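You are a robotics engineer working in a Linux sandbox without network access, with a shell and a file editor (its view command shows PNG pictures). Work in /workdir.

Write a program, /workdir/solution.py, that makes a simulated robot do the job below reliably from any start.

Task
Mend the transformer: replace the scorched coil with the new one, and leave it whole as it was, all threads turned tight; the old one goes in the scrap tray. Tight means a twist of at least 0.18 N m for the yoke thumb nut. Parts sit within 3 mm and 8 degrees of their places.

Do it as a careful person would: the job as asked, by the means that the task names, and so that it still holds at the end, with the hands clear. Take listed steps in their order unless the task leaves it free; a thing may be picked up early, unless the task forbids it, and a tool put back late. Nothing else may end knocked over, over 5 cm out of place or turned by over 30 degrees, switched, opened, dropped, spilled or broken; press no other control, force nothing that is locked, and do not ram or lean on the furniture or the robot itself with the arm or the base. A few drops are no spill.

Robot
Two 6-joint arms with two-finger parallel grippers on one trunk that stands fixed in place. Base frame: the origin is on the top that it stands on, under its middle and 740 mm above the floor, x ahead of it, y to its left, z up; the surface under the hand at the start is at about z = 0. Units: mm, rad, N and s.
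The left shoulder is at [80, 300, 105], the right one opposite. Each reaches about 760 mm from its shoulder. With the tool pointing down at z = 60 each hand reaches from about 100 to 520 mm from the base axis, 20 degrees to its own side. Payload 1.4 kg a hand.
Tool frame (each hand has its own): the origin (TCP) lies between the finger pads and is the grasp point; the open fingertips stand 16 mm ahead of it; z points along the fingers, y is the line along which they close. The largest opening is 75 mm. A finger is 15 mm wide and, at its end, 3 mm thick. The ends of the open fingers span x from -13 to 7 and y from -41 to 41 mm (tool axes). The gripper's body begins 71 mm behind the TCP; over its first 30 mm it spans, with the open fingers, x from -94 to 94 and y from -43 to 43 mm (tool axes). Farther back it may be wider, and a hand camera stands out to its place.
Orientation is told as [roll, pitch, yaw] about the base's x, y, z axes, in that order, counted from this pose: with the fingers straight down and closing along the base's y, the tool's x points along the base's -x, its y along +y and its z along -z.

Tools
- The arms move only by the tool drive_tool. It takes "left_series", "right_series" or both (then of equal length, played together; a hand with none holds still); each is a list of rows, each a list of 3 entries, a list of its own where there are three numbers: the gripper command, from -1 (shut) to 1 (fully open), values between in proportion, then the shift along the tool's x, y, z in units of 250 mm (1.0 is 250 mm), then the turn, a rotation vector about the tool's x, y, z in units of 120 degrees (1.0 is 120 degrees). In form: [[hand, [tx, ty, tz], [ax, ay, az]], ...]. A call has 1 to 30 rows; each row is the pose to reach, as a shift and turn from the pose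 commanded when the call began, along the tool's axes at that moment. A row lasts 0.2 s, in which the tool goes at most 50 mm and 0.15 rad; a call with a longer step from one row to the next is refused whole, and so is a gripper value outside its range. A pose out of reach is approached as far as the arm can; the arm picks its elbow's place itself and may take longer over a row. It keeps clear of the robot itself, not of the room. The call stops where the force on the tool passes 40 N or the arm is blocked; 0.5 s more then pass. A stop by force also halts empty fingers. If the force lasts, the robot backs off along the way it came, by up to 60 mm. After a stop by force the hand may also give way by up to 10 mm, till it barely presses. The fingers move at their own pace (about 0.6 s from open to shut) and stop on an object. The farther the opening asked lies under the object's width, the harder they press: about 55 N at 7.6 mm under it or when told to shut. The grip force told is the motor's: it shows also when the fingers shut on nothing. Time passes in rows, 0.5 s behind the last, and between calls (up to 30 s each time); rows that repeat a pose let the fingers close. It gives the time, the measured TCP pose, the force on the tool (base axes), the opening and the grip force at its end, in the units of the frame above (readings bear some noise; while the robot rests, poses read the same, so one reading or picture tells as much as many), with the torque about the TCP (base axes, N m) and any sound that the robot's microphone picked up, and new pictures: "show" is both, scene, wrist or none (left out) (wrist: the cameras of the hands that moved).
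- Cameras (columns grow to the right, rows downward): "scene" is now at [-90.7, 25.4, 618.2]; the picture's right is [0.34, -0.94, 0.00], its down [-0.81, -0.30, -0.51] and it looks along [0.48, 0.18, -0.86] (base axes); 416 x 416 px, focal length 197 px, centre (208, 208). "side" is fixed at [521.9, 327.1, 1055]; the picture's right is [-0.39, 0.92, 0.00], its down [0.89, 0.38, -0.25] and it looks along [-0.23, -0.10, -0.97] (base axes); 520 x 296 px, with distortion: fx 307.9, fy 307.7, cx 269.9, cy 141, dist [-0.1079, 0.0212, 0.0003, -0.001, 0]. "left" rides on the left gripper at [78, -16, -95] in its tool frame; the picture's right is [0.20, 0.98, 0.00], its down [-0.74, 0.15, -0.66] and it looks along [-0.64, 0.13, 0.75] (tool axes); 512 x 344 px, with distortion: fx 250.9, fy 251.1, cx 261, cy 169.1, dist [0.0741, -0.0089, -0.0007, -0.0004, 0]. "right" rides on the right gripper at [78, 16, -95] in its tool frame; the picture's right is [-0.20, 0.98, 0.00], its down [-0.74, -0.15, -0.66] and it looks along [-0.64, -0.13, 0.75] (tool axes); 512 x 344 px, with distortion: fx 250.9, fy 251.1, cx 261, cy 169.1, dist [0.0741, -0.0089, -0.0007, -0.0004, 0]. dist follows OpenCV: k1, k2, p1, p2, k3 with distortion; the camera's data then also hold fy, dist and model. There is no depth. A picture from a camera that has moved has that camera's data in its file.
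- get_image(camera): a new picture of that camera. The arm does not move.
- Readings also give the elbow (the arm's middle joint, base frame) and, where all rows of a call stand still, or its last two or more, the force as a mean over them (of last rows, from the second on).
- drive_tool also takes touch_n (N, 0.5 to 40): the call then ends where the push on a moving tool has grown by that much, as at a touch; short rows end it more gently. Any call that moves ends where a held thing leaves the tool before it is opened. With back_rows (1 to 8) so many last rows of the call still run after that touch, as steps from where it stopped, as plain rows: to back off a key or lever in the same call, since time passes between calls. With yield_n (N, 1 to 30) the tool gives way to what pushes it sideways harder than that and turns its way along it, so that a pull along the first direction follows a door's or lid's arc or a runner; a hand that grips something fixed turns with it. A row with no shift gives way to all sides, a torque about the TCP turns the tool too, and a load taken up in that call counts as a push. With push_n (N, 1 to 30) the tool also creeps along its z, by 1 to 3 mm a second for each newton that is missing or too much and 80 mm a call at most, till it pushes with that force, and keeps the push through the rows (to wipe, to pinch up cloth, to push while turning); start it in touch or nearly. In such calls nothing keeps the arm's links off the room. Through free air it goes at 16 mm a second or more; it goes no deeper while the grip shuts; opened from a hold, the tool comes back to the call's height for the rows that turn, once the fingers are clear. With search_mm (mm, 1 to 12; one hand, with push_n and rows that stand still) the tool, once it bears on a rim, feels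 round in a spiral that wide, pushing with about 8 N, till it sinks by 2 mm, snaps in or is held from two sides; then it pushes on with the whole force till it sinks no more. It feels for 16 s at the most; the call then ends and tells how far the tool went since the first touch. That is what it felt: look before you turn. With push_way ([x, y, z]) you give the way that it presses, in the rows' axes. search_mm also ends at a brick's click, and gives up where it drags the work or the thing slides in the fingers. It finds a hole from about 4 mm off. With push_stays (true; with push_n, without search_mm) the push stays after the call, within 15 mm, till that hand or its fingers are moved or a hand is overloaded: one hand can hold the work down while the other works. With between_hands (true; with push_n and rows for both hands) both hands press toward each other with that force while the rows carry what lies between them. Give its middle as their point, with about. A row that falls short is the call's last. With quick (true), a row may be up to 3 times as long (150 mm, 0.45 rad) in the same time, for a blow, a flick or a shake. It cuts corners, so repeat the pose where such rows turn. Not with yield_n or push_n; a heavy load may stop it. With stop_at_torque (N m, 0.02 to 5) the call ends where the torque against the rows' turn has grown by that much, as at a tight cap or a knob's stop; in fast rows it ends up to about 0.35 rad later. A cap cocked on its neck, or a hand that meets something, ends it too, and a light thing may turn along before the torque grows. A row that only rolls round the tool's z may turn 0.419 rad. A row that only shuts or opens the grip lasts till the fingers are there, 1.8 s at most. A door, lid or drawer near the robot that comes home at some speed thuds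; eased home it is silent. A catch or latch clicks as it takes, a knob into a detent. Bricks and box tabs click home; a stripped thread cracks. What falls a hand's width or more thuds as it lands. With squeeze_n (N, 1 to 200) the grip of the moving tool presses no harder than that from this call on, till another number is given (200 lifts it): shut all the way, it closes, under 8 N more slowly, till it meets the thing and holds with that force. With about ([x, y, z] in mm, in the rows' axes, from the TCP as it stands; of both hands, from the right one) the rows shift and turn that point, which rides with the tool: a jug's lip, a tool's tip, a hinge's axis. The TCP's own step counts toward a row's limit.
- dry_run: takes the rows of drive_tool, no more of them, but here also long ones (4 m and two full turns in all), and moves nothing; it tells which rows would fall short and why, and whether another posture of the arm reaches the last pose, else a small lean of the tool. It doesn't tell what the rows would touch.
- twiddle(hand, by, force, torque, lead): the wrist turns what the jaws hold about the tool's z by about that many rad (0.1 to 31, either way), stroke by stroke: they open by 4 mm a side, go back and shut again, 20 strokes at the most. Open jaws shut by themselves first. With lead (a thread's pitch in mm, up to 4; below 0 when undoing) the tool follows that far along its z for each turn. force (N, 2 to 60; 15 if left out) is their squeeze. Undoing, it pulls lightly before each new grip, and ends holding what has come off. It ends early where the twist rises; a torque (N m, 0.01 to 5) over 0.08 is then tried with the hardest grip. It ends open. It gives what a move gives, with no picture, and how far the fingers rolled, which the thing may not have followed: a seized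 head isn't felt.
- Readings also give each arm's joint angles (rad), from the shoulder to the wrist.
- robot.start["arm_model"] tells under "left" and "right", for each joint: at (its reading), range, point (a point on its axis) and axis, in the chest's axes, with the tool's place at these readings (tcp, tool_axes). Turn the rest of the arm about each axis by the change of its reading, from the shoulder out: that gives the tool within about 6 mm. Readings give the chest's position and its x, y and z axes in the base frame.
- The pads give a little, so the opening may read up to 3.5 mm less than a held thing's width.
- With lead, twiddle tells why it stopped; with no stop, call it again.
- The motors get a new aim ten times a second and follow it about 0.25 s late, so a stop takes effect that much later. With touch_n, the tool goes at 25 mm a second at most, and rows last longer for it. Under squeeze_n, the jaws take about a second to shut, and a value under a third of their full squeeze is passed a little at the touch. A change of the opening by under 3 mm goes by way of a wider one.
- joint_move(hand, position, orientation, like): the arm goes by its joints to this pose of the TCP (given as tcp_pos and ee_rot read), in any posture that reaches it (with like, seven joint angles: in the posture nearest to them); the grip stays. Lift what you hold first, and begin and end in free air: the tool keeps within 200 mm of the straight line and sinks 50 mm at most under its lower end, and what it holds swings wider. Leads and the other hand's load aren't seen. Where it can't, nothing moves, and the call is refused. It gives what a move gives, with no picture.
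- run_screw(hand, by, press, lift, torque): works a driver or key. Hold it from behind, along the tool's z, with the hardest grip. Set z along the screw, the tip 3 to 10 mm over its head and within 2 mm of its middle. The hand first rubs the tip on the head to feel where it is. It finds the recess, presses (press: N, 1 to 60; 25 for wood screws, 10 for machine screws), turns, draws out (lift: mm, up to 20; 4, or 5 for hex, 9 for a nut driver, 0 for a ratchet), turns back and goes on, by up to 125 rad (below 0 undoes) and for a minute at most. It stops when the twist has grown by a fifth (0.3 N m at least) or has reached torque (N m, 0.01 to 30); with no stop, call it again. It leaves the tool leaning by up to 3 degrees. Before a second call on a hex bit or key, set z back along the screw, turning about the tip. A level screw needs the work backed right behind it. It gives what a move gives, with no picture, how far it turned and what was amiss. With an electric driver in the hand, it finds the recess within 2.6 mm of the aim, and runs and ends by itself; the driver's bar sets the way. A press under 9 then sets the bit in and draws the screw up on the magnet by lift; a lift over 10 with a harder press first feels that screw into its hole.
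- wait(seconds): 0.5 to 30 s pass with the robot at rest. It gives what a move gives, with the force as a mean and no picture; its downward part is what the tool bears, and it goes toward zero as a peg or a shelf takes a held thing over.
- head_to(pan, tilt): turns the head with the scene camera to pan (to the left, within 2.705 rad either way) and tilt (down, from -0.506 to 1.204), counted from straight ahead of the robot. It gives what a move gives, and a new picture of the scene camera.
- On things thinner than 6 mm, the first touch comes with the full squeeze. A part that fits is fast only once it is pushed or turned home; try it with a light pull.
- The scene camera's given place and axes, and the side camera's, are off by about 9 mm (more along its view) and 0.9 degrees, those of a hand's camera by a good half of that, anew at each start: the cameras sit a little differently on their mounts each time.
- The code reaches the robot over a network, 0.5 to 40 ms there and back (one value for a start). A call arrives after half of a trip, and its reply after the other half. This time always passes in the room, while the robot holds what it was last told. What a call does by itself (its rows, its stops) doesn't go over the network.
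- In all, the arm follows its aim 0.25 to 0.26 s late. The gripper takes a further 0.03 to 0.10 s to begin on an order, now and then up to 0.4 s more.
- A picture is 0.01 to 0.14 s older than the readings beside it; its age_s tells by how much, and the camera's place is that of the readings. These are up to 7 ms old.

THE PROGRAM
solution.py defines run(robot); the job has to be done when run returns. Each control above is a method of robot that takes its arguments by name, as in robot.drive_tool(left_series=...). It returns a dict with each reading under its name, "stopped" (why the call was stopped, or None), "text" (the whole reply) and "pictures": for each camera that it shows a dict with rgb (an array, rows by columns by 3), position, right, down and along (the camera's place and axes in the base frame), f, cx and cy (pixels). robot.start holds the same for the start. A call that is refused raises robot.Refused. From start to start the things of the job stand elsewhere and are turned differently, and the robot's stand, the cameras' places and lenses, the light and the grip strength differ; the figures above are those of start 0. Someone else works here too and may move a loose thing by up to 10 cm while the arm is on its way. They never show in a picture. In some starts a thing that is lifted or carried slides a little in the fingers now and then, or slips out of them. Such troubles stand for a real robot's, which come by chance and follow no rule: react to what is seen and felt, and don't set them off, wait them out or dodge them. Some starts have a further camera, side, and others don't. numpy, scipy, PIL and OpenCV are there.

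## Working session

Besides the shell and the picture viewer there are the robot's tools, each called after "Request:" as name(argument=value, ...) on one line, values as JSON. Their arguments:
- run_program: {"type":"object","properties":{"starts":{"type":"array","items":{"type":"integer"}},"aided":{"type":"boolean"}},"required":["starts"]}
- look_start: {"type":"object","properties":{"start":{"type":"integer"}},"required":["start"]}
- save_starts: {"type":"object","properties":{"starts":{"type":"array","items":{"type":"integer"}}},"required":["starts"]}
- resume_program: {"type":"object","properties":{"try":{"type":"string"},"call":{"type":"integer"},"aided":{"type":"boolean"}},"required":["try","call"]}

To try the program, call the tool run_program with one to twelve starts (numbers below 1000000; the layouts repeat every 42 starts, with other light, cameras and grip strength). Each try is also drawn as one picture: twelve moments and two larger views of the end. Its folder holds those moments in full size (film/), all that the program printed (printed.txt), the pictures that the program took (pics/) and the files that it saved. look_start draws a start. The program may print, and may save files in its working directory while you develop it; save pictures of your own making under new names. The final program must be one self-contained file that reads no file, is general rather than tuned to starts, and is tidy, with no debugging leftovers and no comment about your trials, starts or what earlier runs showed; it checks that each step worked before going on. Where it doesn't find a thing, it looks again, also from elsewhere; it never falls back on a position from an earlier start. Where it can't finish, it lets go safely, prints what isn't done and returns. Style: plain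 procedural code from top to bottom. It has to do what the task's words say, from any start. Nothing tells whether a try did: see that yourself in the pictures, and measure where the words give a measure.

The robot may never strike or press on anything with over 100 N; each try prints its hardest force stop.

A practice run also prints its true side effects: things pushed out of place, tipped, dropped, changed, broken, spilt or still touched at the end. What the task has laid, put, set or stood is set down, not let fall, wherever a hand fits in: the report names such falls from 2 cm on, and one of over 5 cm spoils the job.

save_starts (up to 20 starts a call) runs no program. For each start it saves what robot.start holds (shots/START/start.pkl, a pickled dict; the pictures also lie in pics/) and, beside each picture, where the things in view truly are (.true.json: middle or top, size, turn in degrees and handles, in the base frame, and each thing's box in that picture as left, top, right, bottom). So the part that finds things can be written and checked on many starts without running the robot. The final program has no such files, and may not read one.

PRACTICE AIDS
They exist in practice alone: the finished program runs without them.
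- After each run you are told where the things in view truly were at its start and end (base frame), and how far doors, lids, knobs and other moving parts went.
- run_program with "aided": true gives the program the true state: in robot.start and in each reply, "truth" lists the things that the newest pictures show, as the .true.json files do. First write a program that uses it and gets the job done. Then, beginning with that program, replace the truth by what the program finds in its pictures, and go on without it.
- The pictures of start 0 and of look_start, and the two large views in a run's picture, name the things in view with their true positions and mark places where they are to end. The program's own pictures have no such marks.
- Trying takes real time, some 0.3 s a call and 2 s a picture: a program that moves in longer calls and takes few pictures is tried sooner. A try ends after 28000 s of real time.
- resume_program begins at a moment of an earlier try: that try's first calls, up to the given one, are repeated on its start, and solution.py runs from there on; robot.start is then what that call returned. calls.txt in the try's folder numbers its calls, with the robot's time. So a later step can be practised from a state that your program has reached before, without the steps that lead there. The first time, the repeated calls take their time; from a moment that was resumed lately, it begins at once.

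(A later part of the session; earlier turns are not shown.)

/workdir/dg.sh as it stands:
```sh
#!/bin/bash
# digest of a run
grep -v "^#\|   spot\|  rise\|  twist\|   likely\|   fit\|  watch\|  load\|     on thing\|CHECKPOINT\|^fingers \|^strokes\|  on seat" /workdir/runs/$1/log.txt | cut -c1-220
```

Request:
run_program(starts=[63,109,116,93,125,95,103,104], aided=true)

```text
start 63: the program ran to its end; ended at 494 s after 233 calls; force stops 0; side effects: none; picture: runs/036_start63/film.png
truly, at the start (base frame, mm): transformer core middle [263.0, 160.0, 57.0], turned -91.0 degrees; red transformer coil middle [264.0, 199.0, 55.0], turned -91.0 degrees; new coil middle [17.0, -113.0, 22.0], turned -16.0 degrees; core yoke middle [263.0, 160.0, 91.0], turned -91.0 degrees; yoke thumb nut middle [264.0, 248.0, 111.0], turned -91.0 degrees; yoke thumb nut middle [262.0, 72.0, 111.0], turned -91.0 degrees; scorched coil middle [263.0, 121.0, 55.0], turned -91.0 degrees; scrap tray top [377.0, 351.0, 4.0], turned -140.0 degrees; scrap tray middle [377.0, 351.0, 20.0], turned -140.0 degrees; leaflet middle [426.0, -32.0, 133.0], turned -138.0 degrees
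truly, at the end (base frame, mm): transformer core middle [263.0, 160.0, 57.0], turned -91.0 degrees; red transformer coil middle [264.0, 199.0, 55.0], turned -91.0 degrees; new coil middle [17.0, -113.0, 22.0], turned -16.0 degrees; core yoke middle [270.0, 509.0, 12.0], turned -167.0 degrees; yoke thumb nut middle [222.0, 440.0, 8.0], turned 29.0 degrees; yoke thumb nut middle [124.0, 80.0, 8.0], turned -53.0 degrees; scorched coil middle [364.0, 350.0, 26.0], turned 70.0 degrees; scrap tray top [377.0, 351.0, 4.0], turned -140.0 degrees; marker pen middle [120.0, -417.0, 9.0], turned -155.0 degrees; scrap tray middle [377.0, 351.0, 20.0], turned -140.0 degrees; leaflet middle [429.0, -38.0, 133.0], turned -136.0 degrees
Setback: the right arm was stopped: it can't get there.
Setback: the right arm was stopped: it can't get there.
Setback: the right arm was stopped: it can't get there.
Setback: the right arm was stopped: it can't get there.
Setback: the right arm was stopped: it can't get there.
Setback: the right arm was stopped: it can't get there.
Setback: the right arm was stopped: it can't get there.
Setback: the right arm was stopped: it can't get there.
Not done: put the new coil on; put the yoke back; screw the first nut on; screw the second nut on; tighten the second nut; tighten the first nut.

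start 109: the program ran to its end; ended at 849 s after 411 calls; force stops 0; side effects: none; picture: runs/036_start109/film.png
truly, at the start (base frame, mm): transformer core middle [230.0, 100.0, 57.0], turned -178.0 degrees; red transformer coil middle [269.0, 101.0, 55.0], turned -178.0 degrees; new coil middle [132.0, -124.0, 22.0], turned 168.0 degrees; core yoke middle [230.0, 100.0, 91.0], turned -178.0 degrees; yoke thumb nut middle [318.0, 103.0, 111.0], turned -178.0 degrees; yoke thumb nut middle [142.0, 97.0, 111.0], turned -178.0 degrees; scorched coil middle [191.0, 99.0, 55.0], turned -178.0 degrees; scrap tray top [453.0, 328.0, 4.0], turned -171.0 degrees; scrap tray middle [453.0, 328.0, 20.0], turned -171.0 degrees; marker pen middle [191.0, -417.0, 9.0], turned -155.0 degrees; leaflet middle [533.0, -12.0, 133.0], turned -129.0 degrees
truly, at the end (base frame, mm): transformer core middle [230.0, 100.0, 57.0], turned -178.0 degrees; red transformer coil middle [269.0, 101.0, 55.0], turned -178.0 degrees; new coil middle [191.0, 98.0, 55.0], turned -89.0 degrees; core yoke middle [231.0, 100.0, 91.0], turned -178.0 degrees; yoke thumb nut middle [318.0, 103.0, 111.0], turned 84.0 degrees; yoke thumb nut middle [142.0, 97.0, 111.0], turned -138.0 degrees; scorched coil middle [446.0, 330.0, 26.0], turned 69.0 degrees; scrap tray top [453.0, 329.0, 4.0], turned -171.0 degrees; marker pen middle [191.0, -417.0, 9.0], turned -155.0 degrees; scrap tray middle [453.0, 329.0, 20.0], turned -171.0 degrees
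The transformer is mended.

start 116: the program ran to its end; ended at 1079 s after 481 calls; force stops 0; side effects: none; picture: runs/036_start116/film.png
truly, at the start (base frame, mm): transformer core middle [279.0, 75.0, 57.0], turned -126.0 degrees; red transformer coil middle [301.0, 107.0, 55.0], turned -126.0 degrees; new coil middle [164.0, -100.0, 22.0], turned 51.0 degrees; core yoke middle [279.0, 75.0, 91.0], turned -126.0 degrees; yoke thumb nut middle [330.0, 146.0, 111.0], turned -126.0 degrees; yoke thumb nut middle [227.0, 4.0, 111.0], turned -126.0 degrees; scorched coil middle [256.0, 43.0, 55.0], turned -126.0 degrees; scrap tray top [451.0, 263.0, 4.0], turned -180.0 degrees; scrap tray middle [451.0, 263.0, 20.0], turned -180.0 degrees; leaflet middle [595.0, 22.0, 133.0], turned -143.0 degrees
truly, at the end (base frame, mm): transformer core middle [279.0, 75.0, 57.0], turned -126.0 degrees; red transformer coil middle [301.0, 107.0, 55.0], turned -126.0 degrees; new coil middle [256.0, 44.0, 55.0], turned -126.0 degrees; core yoke middle [278.0, 74.0, 91.0], turned -125.0 degrees; yoke thumb nut middle [330.0, 146.0, 111.0], turned -116.0 degrees; yoke thumb nut middle [227.0, 4.0, 111.0], turned -112.0 degrees; scorched coil middle [437.0, 255.0, 29.0], turned 18.0 degrees; scrap tray top [451.0, 263.0, 4.0], turned -180.0 degrees; marker pen middle [191.0, -417.0, 9.0], turned -155.0 degrees; scrap tray middle [451.0, 263.0, 20.0], turned -180.0 degrees
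Setback: the old coil isn't where it was.
Setback: the old coil is nowhere to be seen.
Setback: the old coil is nowhere to be seen.
The transformer is mended.

start 93: the program ran to its end; ended at 758 s after 373 calls; force stops 0; side effects: none; picture: runs/036_start93/film.png
truly, at the start (base frame, mm): transformer core middle [302.0, 92.0, 57.0], turned -159.0 degrees; red transformer coil middle [339.0, 106.0, 55.0], turned -159.0 degrees; new coil middle [132.0, -49.0, 22.0], turned -148.0 degrees; core yoke middle [302.0, 92.0, 91.0], turned -159.0 degrees; yoke thumb nut middle [384.0, 123.0, 111.0], turned -159.0 degrees; yoke thumb nut middle [220.0, 61.0, 111.0], turned -159.0 degrees; scorched coil middle [266.0, 78.0, 55.0], turned -159.0 degrees; scrap tray top [432.0, 283.0, 4.0], turned -128.0 degrees; scrap tray middle [432.0, 283.0, 20.0], turned -128.0 degrees; marker pen middle [191.0, -417.0, 9.0], turned -155.0 degrees; leaflet middle [529.0, -47.0, 133.0], turned -139.0 degrees
truly, at the end (base frame, mm): transformer core middle [302.0, 92.0, 57.0], turned -159.0 degrees; red transformer coil middle [339.0, 106.0, 55.0], turned -159.0 degrees; new coil middle [266.0, 78.0, 55.0], turned 110.0 degrees; core yoke middle [303.0, 92.0, 91.0], turned -160.0 degrees; yoke thumb nut middle [384.0, 123.0, 111.0], turned -109.0 degrees; yoke thumb nut middle [220.0, 61.0, 112.0], turned -56.0 degrees; scorched coil middle [424.0, 283.0, 26.0], turned -159.0 degrees; scrap tray top [432.0, 283.0, 4.0], turned -128.0 degrees; marker pen middle [191.0, -417.0, 9.0], turned -155.0 degrees; scrap tray middle [432.0, 283.0, 20.0], turned -128.0 degrees; leaflet middle [529.0, -47.0, 133.0], turned -139.0 degrees
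The transformer is mended.

start 125: the program ran to its end; ended at 804 s after 375 calls; force stops 0; side effects: none; picture: runs/036_start125/film.png
truly, at the start (base frame, mm): transformer core middle [152.0, 175.0, 57.0], turned -127.0 degrees; red transformer coil middle [176.0, 206.0, 55.0], turned -127.0 degrees; new coil middle [243.0, 98.0, 22.0], turned -166.0 degrees; core yoke middle [152.0, 175.0, 91.0], turned -127.0 degrees; yoke thumb nut middle [205.0, 245.0, 111.0], turned -127.0 degrees; yoke thumb nut middle [99.0, 105.0, 111.0], turned -127.0 degrees; scorched coil middle [129.0, 144.0, 55.0], turned -127.0 degrees; scrap tray top [484.0, 326.0, 4.0], turned -125.0 degrees; scrap tray middle [484.0, 326.0, 20.0], turned -125.0 degrees; leaflet middle [352.0, -69.0, 133.0], turned -140.0 degrees
truly, at the end (base frame, mm): transformer core middle [152.0, 175.0, 57.0], turned -127.0 degrees; red transformer coil middle [176.0, 206.0, 55.0], turned -127.0 degrees; new coil middle [129.0, 143.0, 55.0], turned 53.0 degrees; core yoke middle [152.0, 175.0, 91.0], turned -127.0 degrees; yoke thumb nut middle [205.0, 245.0, 111.0], turned -102.0 degrees; yoke thumb nut middle [99.0, 105.0, 111.0], turned -90.0 degrees; scorched coil middle [474.0, 325.0, 26.0], turned 55.0 degrees; scrap tray top [484.0, 326.0, 4.0], turned -125.0 degrees; leaflet middle [352.0, -69.0, 133.0], turned -140.0 degrees; scrap tray middle [484.0, 326.0, 20.0], turned -125.0 degrees
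The transformer is mended.

start 95: the program ran to its end; ended at 855 s after 439 calls; force stops 0; side effects: none; picture: runs/036_start95/film.png
truly, at the start (base frame, mm): transformer core middle [388.0, -216.0, 57.0], turned -25.0 degrees; red transformer coil middle [352.0, -200.0, 55.0], turned -25.0 degrees; new coil middle [577.0, -428.0, 22.0], turned -70.0 degrees; core yoke middle [388.0, -216.0, 91.0], turned -25.0 degrees; yoke thumb nut middle [308.0, -179.0, 111.0], turned -25.0 degrees; yoke thumb nut middle [468.0, -253.0, 111.0], turned -25.0 degrees; scorched coil middle [423.0, -232.0, 55.0], turned -25.0 degrees; scrap tray top [194.0, -37.0, 4.0], turned -63.0 degrees; leaflet middle [584.0, -95.0, 133.0], turned -46.0 degrees; scrap tray middle [194.0, -37.0, 20.0], turned -63.0 degrees
truly, at the end (base frame, mm): transformer core middle [388.0, -216.0, 57.0], turned -25.0 degrees; red transformer coil middle [352.0, -200.0, 55.0], turned -25.0 degrees; new coil middle [423.0, -233.0, 55.0], turned -25.0 degrees; core yoke middle [388.0, -217.0, 91.0], turned -25.0 degrees; yoke thumb nut middle [308.0, -179.0, 111.0], turned -1.0 degrees; yoke thumb nut middle [468.0, -253.0, 111.0], turned 154.0 degrees; scorched coil middle [189.0, -47.0, 26.0], turned -34.0 degrees; scrap tray top [194.0, -37.0, 4.0], turned -63.0 degrees; scrap tray middle [194.0, -37.0, 20.0], turned -63.0 degrees; leaflet middle [584.0, -95.0, 133.0], turned -46.0 degrees
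Setback: the old coil slipped out of the fingers.
The transformer is mended.

start 103: the program ran to its end; ended at 313 s after 130 calls; force stops 0; side effects: none; picture: runs/036_start103/film.png
truly, at the start (base frame, mm): transformer core middle [321.0, 113.0, 57.0], turned -36.0 degrees; red transformer coil middle [289.0, 136.0, 55.0], turned -36.0 degrees; new coil middle [262.0, -243.0, 22.0], turned 32.0 degrees; core yoke middle [321.0, 113.0, 91.0], turned -36.0 degrees; yoke thumb nut middle [249.0, 165.0, 111.0], turned -36.0 degrees; yoke thumb nut middle [392.0, 62.0, 111.0], turned -36.0 degrees; scorched coil middle [352.0, 91.0, 55.0], turned -36.0 degrees; scrap tray top [266.0, 338.0, 4.0], turned -86.0 degrees; scrap tray middle [266.0, 338.0, 20.0], turned -86.0 degrees; marker pen middle [580.0, -410.0, 9.0], turned -110.0 degrees; leaflet middle [560.0, -4.0, 133.0], turned -89.0 degrees
truly, at the end (base frame, mm): transformer core middle [321.0, 113.0, 57.0], turned -36.0 degrees; red transformer coil middle [289.0, 136.0, 55.0], turned -36.0 degrees; new coil middle [262.0, -243.0, 22.0], turned 32.0 degrees; core yoke middle [321.0, 113.0, 91.0], turned -36.0 degrees; yoke thumb nut middle [249.0, 165.0, 111.0], turned -36.0 degrees; yoke thumb nut middle [392.0, 62.0, 111.0], turned -36.0 degrees; scorched coil middle [352.0, 91.0, 55.0], turned -36.0 degrees; scrap tray top [266.0, 338.0, 4.0], turned -86.0 degrees; scrap tray middle [266.0, 338.0, 20.0], turned -86.0 degrees; marker pen middle [580.0, -410.0, 9.0], turned -110.0 degrees; leaflet middle [560.0, -4.0, 133.0], turned -89.0 degrees
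Setback: the transformer isn't where it was.
Setback: the transformer isn't where it was.
Setback: the transformer isn't where it was.
Setback: the transformer isn't where it was.
Setback: the transformer isn't where it was.
Setback: the transformer isn't where it was.
Setback: the transformer isn't where it was.
Setback: the transformer isn't where it was.
Not done: find the things; take the first nut off; take the second nut off; lift the yoke off; put the scorched coil in the tray; put the new coil on; put the yoke back; screw the first nut on; screw the second nut on; tighten the second nut; tighten the first nut.

start 104: the program ran to its end; ended at 771 s after 370 calls; force stops 0; side effects: none; picture: runs/036_start104/film.png
truly, at the start (base frame, mm): transformer core middle [314.0, 28.0, 57.0], turned -126.0 degrees; red transformer coil middle [337.0, 59.0, 55.0], turned -126.0 degrees; new coil middle [119.0, 82.0, 22.0], turned -114.0 degrees; core yoke middle [314.0, 28.0, 91.0], turned -126.0 degrees; yoke thumb nut middle [366.0, 99.0, 111.0], turned -126.0 degrees; yoke thumb nut middle [262.0, -43.0, 111.0], turned -126.0 degrees; scorched coil middle [291.0, -3.0, 55.0], turned -126.0 degrees; scrap tray top [448.0, 228.0, 4.0], turned -168.0 degrees; scrap tray middle [448.0, 228.0, 20.0], turned -168.0 degrees; marker pen middle [191.0, -417.0, 9.0], turned -155.0 degrees; leaflet middle [485.0, -101.0, 133.0], turned -131.0 degrees
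truly, at the end (base frame, mm): transformer core middle [314.0, 28.0, 57.0], turned -126.0 degrees; red transformer coil middle [337.0, 59.0, 55.0], turned -126.0 degrees; new coil middle [291.0, -4.0, 55.0], turned -37.0 degrees; core yoke middle [314.0, 28.0, 91.0], turned -127.0 degrees; yoke thumb nut middle [366.0, 99.0, 111.0], turned 8.0 degrees; yoke thumb nut middle [262.0, -43.0, 111.0], turned -79.0 degrees; scorched coil middle [442.0, 228.0, 26.0], turned 12.0 degrees; scrap tray top [448.0, 228.0, 4.0], turned -168.0 degrees; marker pen middle [191.0, -417.0, 9.0], turned -155.0 degrees; leaflet middle [485.0, -101.0, 133.0], turned -131.0 degrees; scrap tray middle [448.0, 228.0, 20.0], turned -168.0 degrees
The transformer is mended.
```

```bash
cd /workdir && ./dg.sh 036_start63 | head -100; ls runs | tail -12
```

```text
STEP survey ()
pick out transformer left [0.   0.06 0.6  0.64 0.16] (251.1 174.6 -10.7 | yaw -90.5 lean 4.3)
pick out transformer left [0.65] (272.3 168.8 2.6 | yaw -91.0 lean 0.4)
pick out tray left [0.82 0.84 0.83 0.05 0.   0.74 0.   0.  ] (391.7 364.3 -4.6 | yaw 40.6 lean 0.8)
pick out new coil left [0.   0.   0.08 0.09 0.   0.06 0.05 0.1 ] (238.9 174.3 -6.1 | yaw 79.9 lean 1.2)
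pick out new coil right [0.   0.   0.   0.04 0.59] (-3.7 -71.7 13.1 | yaw 73.6 lean 5.6)
STEP bring ('first nut', 'bench')
  pull 8.1
free place first nut 1.35 (139.0 84.2 0.0 | yaw -117.3 lean 0.0)
set down first nut (139.5 84.5 0.8 | yaw -117.4 lean 0.1) 0.7
STEP bring ('second nut', 'bench')
  pull 7.5
free place second nut 1.0 (235.9 448.4 0.0 | yaw -40.8 lean 0.0)
set down second nut (236.5 449.2 -0.6 | yaw -40.9 lean 0.2) -0.7
STEP bring ('yoke', 'bench')
grasp yoke bench 0.39 yaw 3.14 tilt 0.0
free place yoke 3.6 (280.4 518.2 0.0 | yaw -166.8 lean 0.0)
set down yoke (282.3 519.0 1.2 | yaw -166.8 lean 0.5) 1.2
STEP bring ('old coil', 'tray')
grasp old coil tray 1.48 yaw 3.14 tilt 0.2
set down old coil (378.5 360.3 4.5 | yaw 70.8 lean 0.3) 2.1
STEP bring ('new coil', 'transformer')
grasp new coil bench 21.59 yaw -1.57 tilt 0.3
SETBACK the right arm was stopped: it can't get there
STEP bring ('new coil', 'transformer')
grasp new coil bench 16.87 yaw -1.57 tilt 0.4
SETBACK the right arm was stopped: it can't get there
STEP bring ('new coil', 'transformer')
grasp new coil bench 18.59 yaw 1.57 tilt 0.0
SETBACK the right arm was stopped: it can't get there
STEP bring ('new coil', 'transformer')
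grasp new coil bench 18.94 yaw -1.57 tilt 0.4
SETBACK the right arm was stopped: it can't get there
STEP bring ('new coil', 'transformer')
grasp new coil bench 20.76 yaw 1.57 tilt 0.0
SETBACK the right arm was stopped: it can't get there
STEP bring ('new coil', 'transformer')
grasp new coil bench 21.4 yaw -1.57 tilt 0.4
SETBACK the right arm was stopped: it can't get there
STEP bring ('new coil', 'transformer')
grasp new coil bench 23.08 yaw 1.57 tilt 0.0
SETBACK the right arm was stopped: it can't get there
STEP bring ('new coil', 'transformer')
grasp new coil bench 23.46 yaw -1.57 tilt 0.1
SETBACK the right arm was stopped: it can't get there
035_start54
035_start58
035_start63
035_start76
036_start103
036_start104
036_start109
036_start116
036_start125
036_start63
036_start93
036_start95
```

```bash
cd /workdir && wc -l src/* && cat src/a_geom.py src/b_shapes.py src/c_parts.py
```

```text
   77 src/a_geom.py
   66 src/b_shapes.py
  180 src/c_parts.py
  218 src/d_vision.py
  319 src/e_arm.py
  442 src/f_look.py
  153 src/g_plan.py
  452 src/h_work.py
 1907 total
from functools import lru_cache

import cv2
import numpy as np
from numpy.linalg import inv, norm
from scipy.linalg import block_diag
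from scipy.spatial import ConvexHull
from scipy.spatial.transform import Rotation

UP = np.array([0.0, 0.0, 1.0])
DOWN_AXES = np.diag([-1.0, 1.0, -1.0])
RANDOM = np.random.default_rng(0)


class Setback(Exception):
    """A step didn't work."""


# ---------------------------------------------------------------- poses (4 x 4 matrices, mm)

def pose(place=(0, 0, 0), axes=np.eye(3)):
    m = np.eye(4)
    m[:3, :3], m[:3, 3] = axes, place
    return m


def turn(vector):
    return cv2.Rodrigues(np.array(vector, float))[0]


def turn_of(axes):
    return Rotation.from_matrix(axes).as_rotvec()


def twist(six):
    return pose(six[:3], turn(six[3:]))


def twist_of(m):
    return np.r_[m[:3, 3], turn_of(m[:3, :3])]


def adjoint(m):
    """Changes twists from the axes of the pose `m` to the axes in which `m` is given."""
    return np.block([[m[:3, :3], np.cross(m[:3, 3], m[:3, :3].T).T], [np.zeros((3, 3)), m[:3, :3]]])


def flat(x, y, z=0.0, yaw=0.0):
    return pose((x, y, z), turn(UP * yaw))


def yaw_of(m):
    return np.arctan2(m[1, 0] - m[0, 1], m[0, 0] + m[1, 1])


def lean_of(m):
    return np.arccos(np.clip(m[2, 2], -1, 1))


def carry(m, points):
    return points @ m[:3, :3].T + m[:3, 3]


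def lifted(place, height):
    return pose(UP * height) @ place


def apart(one, other):
    return norm(one[:2, 3] - other[:2, 3])


def heading(angle):
    return np.array([np.cos(angle), np.sin(angle), 0.0])


def wrap(angle, period=2 * np.pi):
    return (angle + period / 2) % period - period / 2


# ---------------------------------------------------------------- shapes, built from convex solids

# The paints that pictures are sorted into. METAL stands for iron or steel.
BENCH, PLATE, BRASS, RED, BLUE, BROWN, COPPER, IRON, STEEL, FINGER, HOLE, OTHER, METAL = range(13)


def solid(corners, paint, step=2.5):
    """A convex solid: its face planes, and points along its edges with the two faces that meet there."""
    corners = np.array(corners, float)
    hull = ConvexHull(corners)
    edges = []
    for i, beside in enumerate(hull.neighbors):
        for k, j in enumerate(beside):
            one, other = hull.equations[i, :3], hull.equations[j, :3]
            a, b = corners[np.delete(hull.simplices[i], k)]
            if i < j and one @ other < 0.9999 and norm(b - a) > 0.3:
                count = max(1, round(norm(b - a) / step))
                edges += [np.r_[a + (b - a) * (n + 0.5) / count, (b - a) / norm(b - a), one, other]
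                          for n in range(count)]
    return np.unique(hull.equations.round(5), axis=0), np.array(edges), paint


def box(x, y, half_x, half_y, low, high, paint, step=2.5):
    return solid([(x + i * half_x, y + j * half_y, z) for i in (-1, 1) for j in (-1, 1) for z in (low, high)],
                 paint, step)


def drum(x, y, rings, paint, sides):
    """A round solid, given by the radius and height of its rings."""
    return solid([heading(2 * np.pi * k / sides) * radius / np.cos(np.pi / sides) ** (2 / 3) + (x, y, z)
                  for k in range(sides) for radius, z in rings], paint, 2.0)


def disc(x, y, radius, z, paint=HOLE):
    return drum(x, y, [(radius, z), (radius, z + 0.1)], paint, 12)


def moved(solids, m):
    axes = m[:3, :3]
    return [(np.c_[planes[:, :3] @ axes.T, planes[:, 3] - planes[:, :3] @ axes.T @ m[:3, 3]],
             np.c_[carry(m, edges[:, :3]), edges[:, 3:] @ np.kron(np.eye(3), axes.T)], paint)
            for planes, edges, paint in solids]


def shape(solids, dots=()):
    edges = np.vstack([s[1] for s in solids])
    return {"planes": np.vstack([s[0] for s in solids]),
            "first": np.cumsum([0] + [len(s[0]) for s in solids[:-1]]),
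            "edges": edges, "dots": np.array(dots, float), "size": edges[:, :3].max(0),
            "owner": np.concatenate([np.full(len(s[1]), i) for i, s in enumerate(solids)]),
            "paints": np.array([s[2] for s in solids])}


def lowest(body, place):
    return carry(place, body["edges"][:, :3])[:, 2].min()


def clearance(bodies, points):
    """About how far each point is from the nearest of these shapes, given with their places."""
    least = np.full(len(points), np.inf)
    for body, place in bodies:
        heights = body["planes"][:, :3] @ carry(inv(place), points).T + body["planes"][:, 3:]
        least = np.minimum(least, np.maximum.reduceat(heights, body["first"]).min(0))
    return least
# Each paint's brightness, redness and blueness relative to the bench: middle and spread.
PAINT_TONES = [((-0.05, 0.0, 0.0), (0.25, 0.035, 0.03)),
               ((-0.56, 0.14, 0.19), (0.27, 0.05, 0.06)),
               ((-0.45, 0.36, -0.6), (0.4, 0.1, 0.17)),
               ((-0.8, 1.15, 0.04), (0.35, 0.25, 0.1)),
               ((-0.65, -0.28, 0.72), (0.35, 0.2, 0.17)),
               ((-1.22, 0.31, 0.04), (0.35, 0.07, 0.06)),
               ((-0.85, 0.7, -0.4), (0.35, 0.17, 0.2)),
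               ((-1.0, 0.13, 0.06), (0.3, 0.08, 0.05)),
               ((-0.12, 0.19, 0.09), (0.35, 0.045, 0.04)),
               ((-1.17, 0.13, 0.04), (0.25, 0.055, 0.04)),
               ((-1.85, 0.3, -0.1), (0.5, 0.2, 0.35)),
               ((-0.5, 0.3, 0.1), (0.9, 0.6, 0.6))]

# The transformer's own axes: x along its plate toward the scorched coil, z up from the bench.
STUD_X, STUD_TOP, LEG_X, LEG_TOP, COIL_SEAT, STRAP_TOP = 88.0, 114.0, 39.0, 79.0, 33.0, 103.0
PLATE_TOP, COIL_HEIGHT, NUT_HEIGHT, YOKE_HEIGHT, TRAY_FLOOR = 8.3, 44.0, 16.0, 24.0, 4.0
PITCH, THREAD = 1.0, 6.0  # a nut's rise in one turn, and the rise at which it leaves the thread
LEAD = PITCH / (2 * np.pi)

# A finger from its tip back: z, its near and far x, its inner and outer y beyond half the opening.
FINGER_RINGS = [(13.8, 6.7, -3.8, -0.15, 2.45), (4, 7.4, -12.8, -0.2, 3.8), (-13.3, 7.3, -27.4, 0.4, 6.9),
                (-32, 8, -44, 1.5, 13.9), (-43, 8, -66, 1.5, 19.6), (-50.5, 8, -96, 1.5, 23.5),
                (-62, 8, -96, 2.5, 24.5)]


def coil_solids(paint, wire=OTHER, tape=OTHER):
    """A coil's flanges, winding and bore. Its wire and the tape round it show well only when it lies on its side."""
    def winding(low, high, paint):
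        return solid([(i * a, j * b, z) for a, b in ((23, 17), (17, 23)) for i in (-1, 1) for j in (-1, 1)
                      for z in (low, high)], paint, 30 if paint == OTHER else 2.5)

    top = COIL_HEIGHT
    layers = [(2, top - 2, wire)] if wire == tape else [(2, 15.5, wire), (15.5, 28.5, tape), (28.5, top - 2, wire)]
    return [box(0, 0, 25, 25, 0, 2, paint), box(0, 0, 25, 25, top - 2, top, paint), *(winding(*one) for one in layers),
            box(0, 0, 15.5, 15.5, top, top + 0.1, HOLE), box(0, 0, 15.5, 15.5, -0.1, 0, HOLE)]


def nut_solids():
    head = [(12.3, 4.5), (13, 5.2), (13, NUT_HEIGHT - 0.7), (12.3, NUT_HEIGHT)]
    return [drum(0, 0, head, BRASS, 24), drum(0, 0, [(7, 0), (7, 4.5)], BRASS, 12),
            disc(0, 0, 3.3, NUT_HEIGHT), disc(0, 0, 3.3, -0.1)]


def yoke_solids(rest):
    """The yoke's steel strap is bright only where it faces up; its upright faces mirror the bench."""
    low, top = YOKE_HEIGHT - 4, YOKE_HEIGHT
    strap = {"upright": [box(0, 0, 100, 11.9, top - 0.4, top, STEEL), box(0, 0, 100, 11.9, low, top - 0.4, OTHER, 30)],
             "on its side": [box(0, y, 100, 0.2, low, top, METAL) for y in (-11.7, 11.7)]
             + [box(0, 0, 100, 11.5, low, top, BENCH, 30)],
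             "upside down": [box(0, 0, 100, 11.9, low, low + 0.4, METAL), box(0, 0, 100, 11.9, low + 0.4, top, OTHER, 30)]}
    return strap[rest] + [box(0, 0, 53.2, 14, 0, low, IRON if rest == "upright" else METAL)]


def tray_solids():
    return ([box(0, 0, 75, 60, 0, TRAY_FLOOR, RED)] + [box(x, 0, 2.5, 60, 0, 40, RED) for x in (-72.5, 72.5)]
            + [box(0, y, 75, 2.5, 0, 40, RED) for y in (-57.5, 57.5)])


def core_solids():
    solids = [box(0, 0, 109.3, 54.8, 0, PLATE_TOP, PLATE, 3.5), box(0, 0, 58, 25, PLATE_TOP, COIL_SEAT, OTHER, 30)]
    for side, paint in ((-1, RED), (1, BLUE)):
        solids += [disc(side * LEG_X, -40, 7, PLATE_TOP, paint),
                   drum(side * STUD_X, 0, [(3, PLATE_TOP), (3, STUD_TOP)], OTHER, 8),
                   box(side * LEG_X, 0, 13.8, 13.8, COIL_SEAT, LEG_TOP, IRON)]
    return solids + moved(coil_solids(RED), pose((-LEG_X, 0, COIL_SEAT)))


def finger_solids(gap, grow=0.0):
    """The fingers and their racks in the tool frame; grown, they serve as a mask."""
    solids = []
    for side in (-1, 1):
        rings = [[(x, side * (gap / 2 + y), z + grow) for x in (near + grow, far - grow)
                  for y in (inner - grow, outer + grow)] for z, near, far, inner, outer in FINGER_RINGS]
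        solids += [solid(rings[k] + rings[k + 1], OTHER if grow or k > 2 else FINGER, 1.5) for k in range(6)]
    return solids + [box(-13, gap / 2 - 8, 17 + grow, 33 + grow, -75, -61 + grow, OTHER, 30),
                     box(-13, 0, 14, 50, -90, -68 + grow, OTHER, 30)]


@lru_cache
def fingers(gap, grow=0.0):
    return shape(finger_solids(gap, grow))


@lru_cache
def gripper(gap):
    """The whole hand: the fingers, the body, the wrist, and the camera on its boom."""
    return shape(finger_solids(gap) + [box(-43, 0, 51, 43, -90, -62, OTHER), box(-44, 0, 30, 30, -190, -90, OTHER),
                                       box(25, 0, 45, 20, -115, -103, OTHER), box(81, 0, 17, 38, -122, -85, OTHER)])


# paints, mark, spot: the colours by which a thing is spotted, their middle and their rough radius; turns: in how
# many positions it looks the same; rests: the rolls about its x at which it may lie after a fall; sway: whether it
# is also sought at slants between those; width, grip: what the fingers span, and the height of the grasp point;
# middle: the height about which it is gripped when it lies askew; seat: its place on the transformer; entry: how
# far above that it meets the leg or the studs.
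COIL = {"mark": (0, 0, 38), "spot": 18, "turns": 4, "rests": (0, np.pi / 2), "sway": 1, "width": 50, "grip": 36,
        "middle": 22, "seat": pose((LEG_X, 0, COIL_SEAT)), "entry": LEG_TOP - COIL_SEAT}
NUT = {"solids": nut_solids(), "paints": [BRASS], "mark": (0, 0, 13), "spot": 9, "turns": 12,
       "rests": (0, 0.7, np.pi / 2, 2.6, np.pi), "sway": 0, "width": 26, "grip": 20, "middle": 10,
       "thread": THREAD, "entry": STUD_TOP - STRAP_TOP - THREAD}
YOKE = {"solids": yoke_solids("upright"), "toppled": [shape(yoke_solids(rest)) for rest in ("on its side", "upside down")],
        "dots": [(x, 0, YOKE_HEIGHT + 1) for x in (-30, 30)], "paints": [METAL], "mark": (0, 0, 20), "spot": 35,
        "turns": 2, "rests": (0, np.pi / 2, np.pi), "sway": 1, "width": 28, "grip": 21, "middle": 12,
        "seat": pose((0, 0, LEG_TOP)), "entry": STUD_TOP - STRAP_TOP + 4}
THINGS = {"transformer": {"solids": core_solids(), "paints": [RED], "mark": (-LEG_X, 0, 60), "spot": 18, "turns": 1},
          "tray": {"solids": tray_solids(), "paints": [RED], "mark": (0, 0, 20), "spot": 40, "turns": 2},
          "first nut": {**NUT, "seat": pose((STUD_X, 0, STRAP_TOP))},
          "second nut": {**NUT, "seat": pose((-STUD_X, 0, STRAP_TOP))},
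          "yoke": YOKE,
          "old coil": {**COIL, "solids": coil_solids(BROWN), "paints": [BROWN],
                       "toppled": [shape(coil_solids(BROWN, BROWN, COPPER)), shape(coil_solids(BROWN))]},
          "new coil": {**COIL, "solids": coil_solids(BLUE), "paints": [BLUE],
                       "toppled": [shape(coil_solids(BLUE, COPPER, BLUE)), shape(coil_solids(BLUE))]}}


def make_things():
    """The things of the job. A part has a "place" of its own, or a "rise" and a "play" on the transformer."""
    things = {name: {**thing, "name": name, "body": shape(thing["solids"], thing.get("dots", ())), "place": None,
                     "missing": False, "fallen": False, "tight": False, "rise": None, "play": np.eye(4)}
              for name, thing in THINGS.items()}
    for name in ("first nut", "second nut", "yoke", "old coil"):
        things[name]["rise"] = 0.0
    return things


def mounted(thing):
    return thing["rise"] is not None


def on_core(part):
    return part["seat"] @ lifted(part["play"], part["rise"])


def looks(thing, place):
    """A thing's shape as it looks at this pose."""
    rest = 0 if place is None else round(lean_of(place) / (np.pi / 2))
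    return thing["toppled"][rest - 1] if rest and "toppled" in thing else thing["body"]


def body_of(things, thing, without=None):
    """A thing's shape; the transformer's includes the parts that are on it."""
    if thing["name"] != "transformer":
        return looks(thing, thing["place"])
    solids = thing["solids"] + [one for part in things.values() if mounted(part) and part is not without
                                for one in moved(part["solids"], on_core(part))]
    return shape([one for one in solids if one[2] != HOLE])


def place_of(things, thing):
    return things["transformer"]["place"] @ on_core(thing) if mounted(thing) else thing["place"]


def surroundings(things, without=None):
    """The shapes and places of the things that are known to stand on the bench."""
    return [(body_of(things, thing, without), thing["place"]) for thing in things.values()
            if thing["place"] is not None and not thing["missing"] and thing is not without]


def rolled(part, roll):
    """Turns a part about the line along its x through its middle."""
    return pose(UP * part["middle"], turn((roll, 0, 0))) @ pose(-UP * part["middle"])


def lying(part, roll):
    """A part's pose when it lies on the bench at this roll, its middle over the origin."""
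    return lifted(rolled(part, roll), -lowest(part["body"], rolled(part, roll)))


def turnings(place, count):
    return [place @ flat(0, 0, 0, 2 * np.pi * k / count) for k in range(count)]


def settled(thing, place):
    """A seen pose, levelled unless the thing lies askew; then the one that looks the same and has its x most level."""
    if thing["turns"] == 4 and lean_of(place) > np.pi / 2:
        place = place @ rolled(thing, np.pi)
    if not thing["fallen"] or lean_of(place) * thing["body"]["size"][0] < 2.5:
        return flat(*place[:3, 3], yaw_of(place))
    return min(turnings(place, 180 if "thread" in thing else thing["turns"]), key=lambda turned: abs(turned[2, 0]))
```

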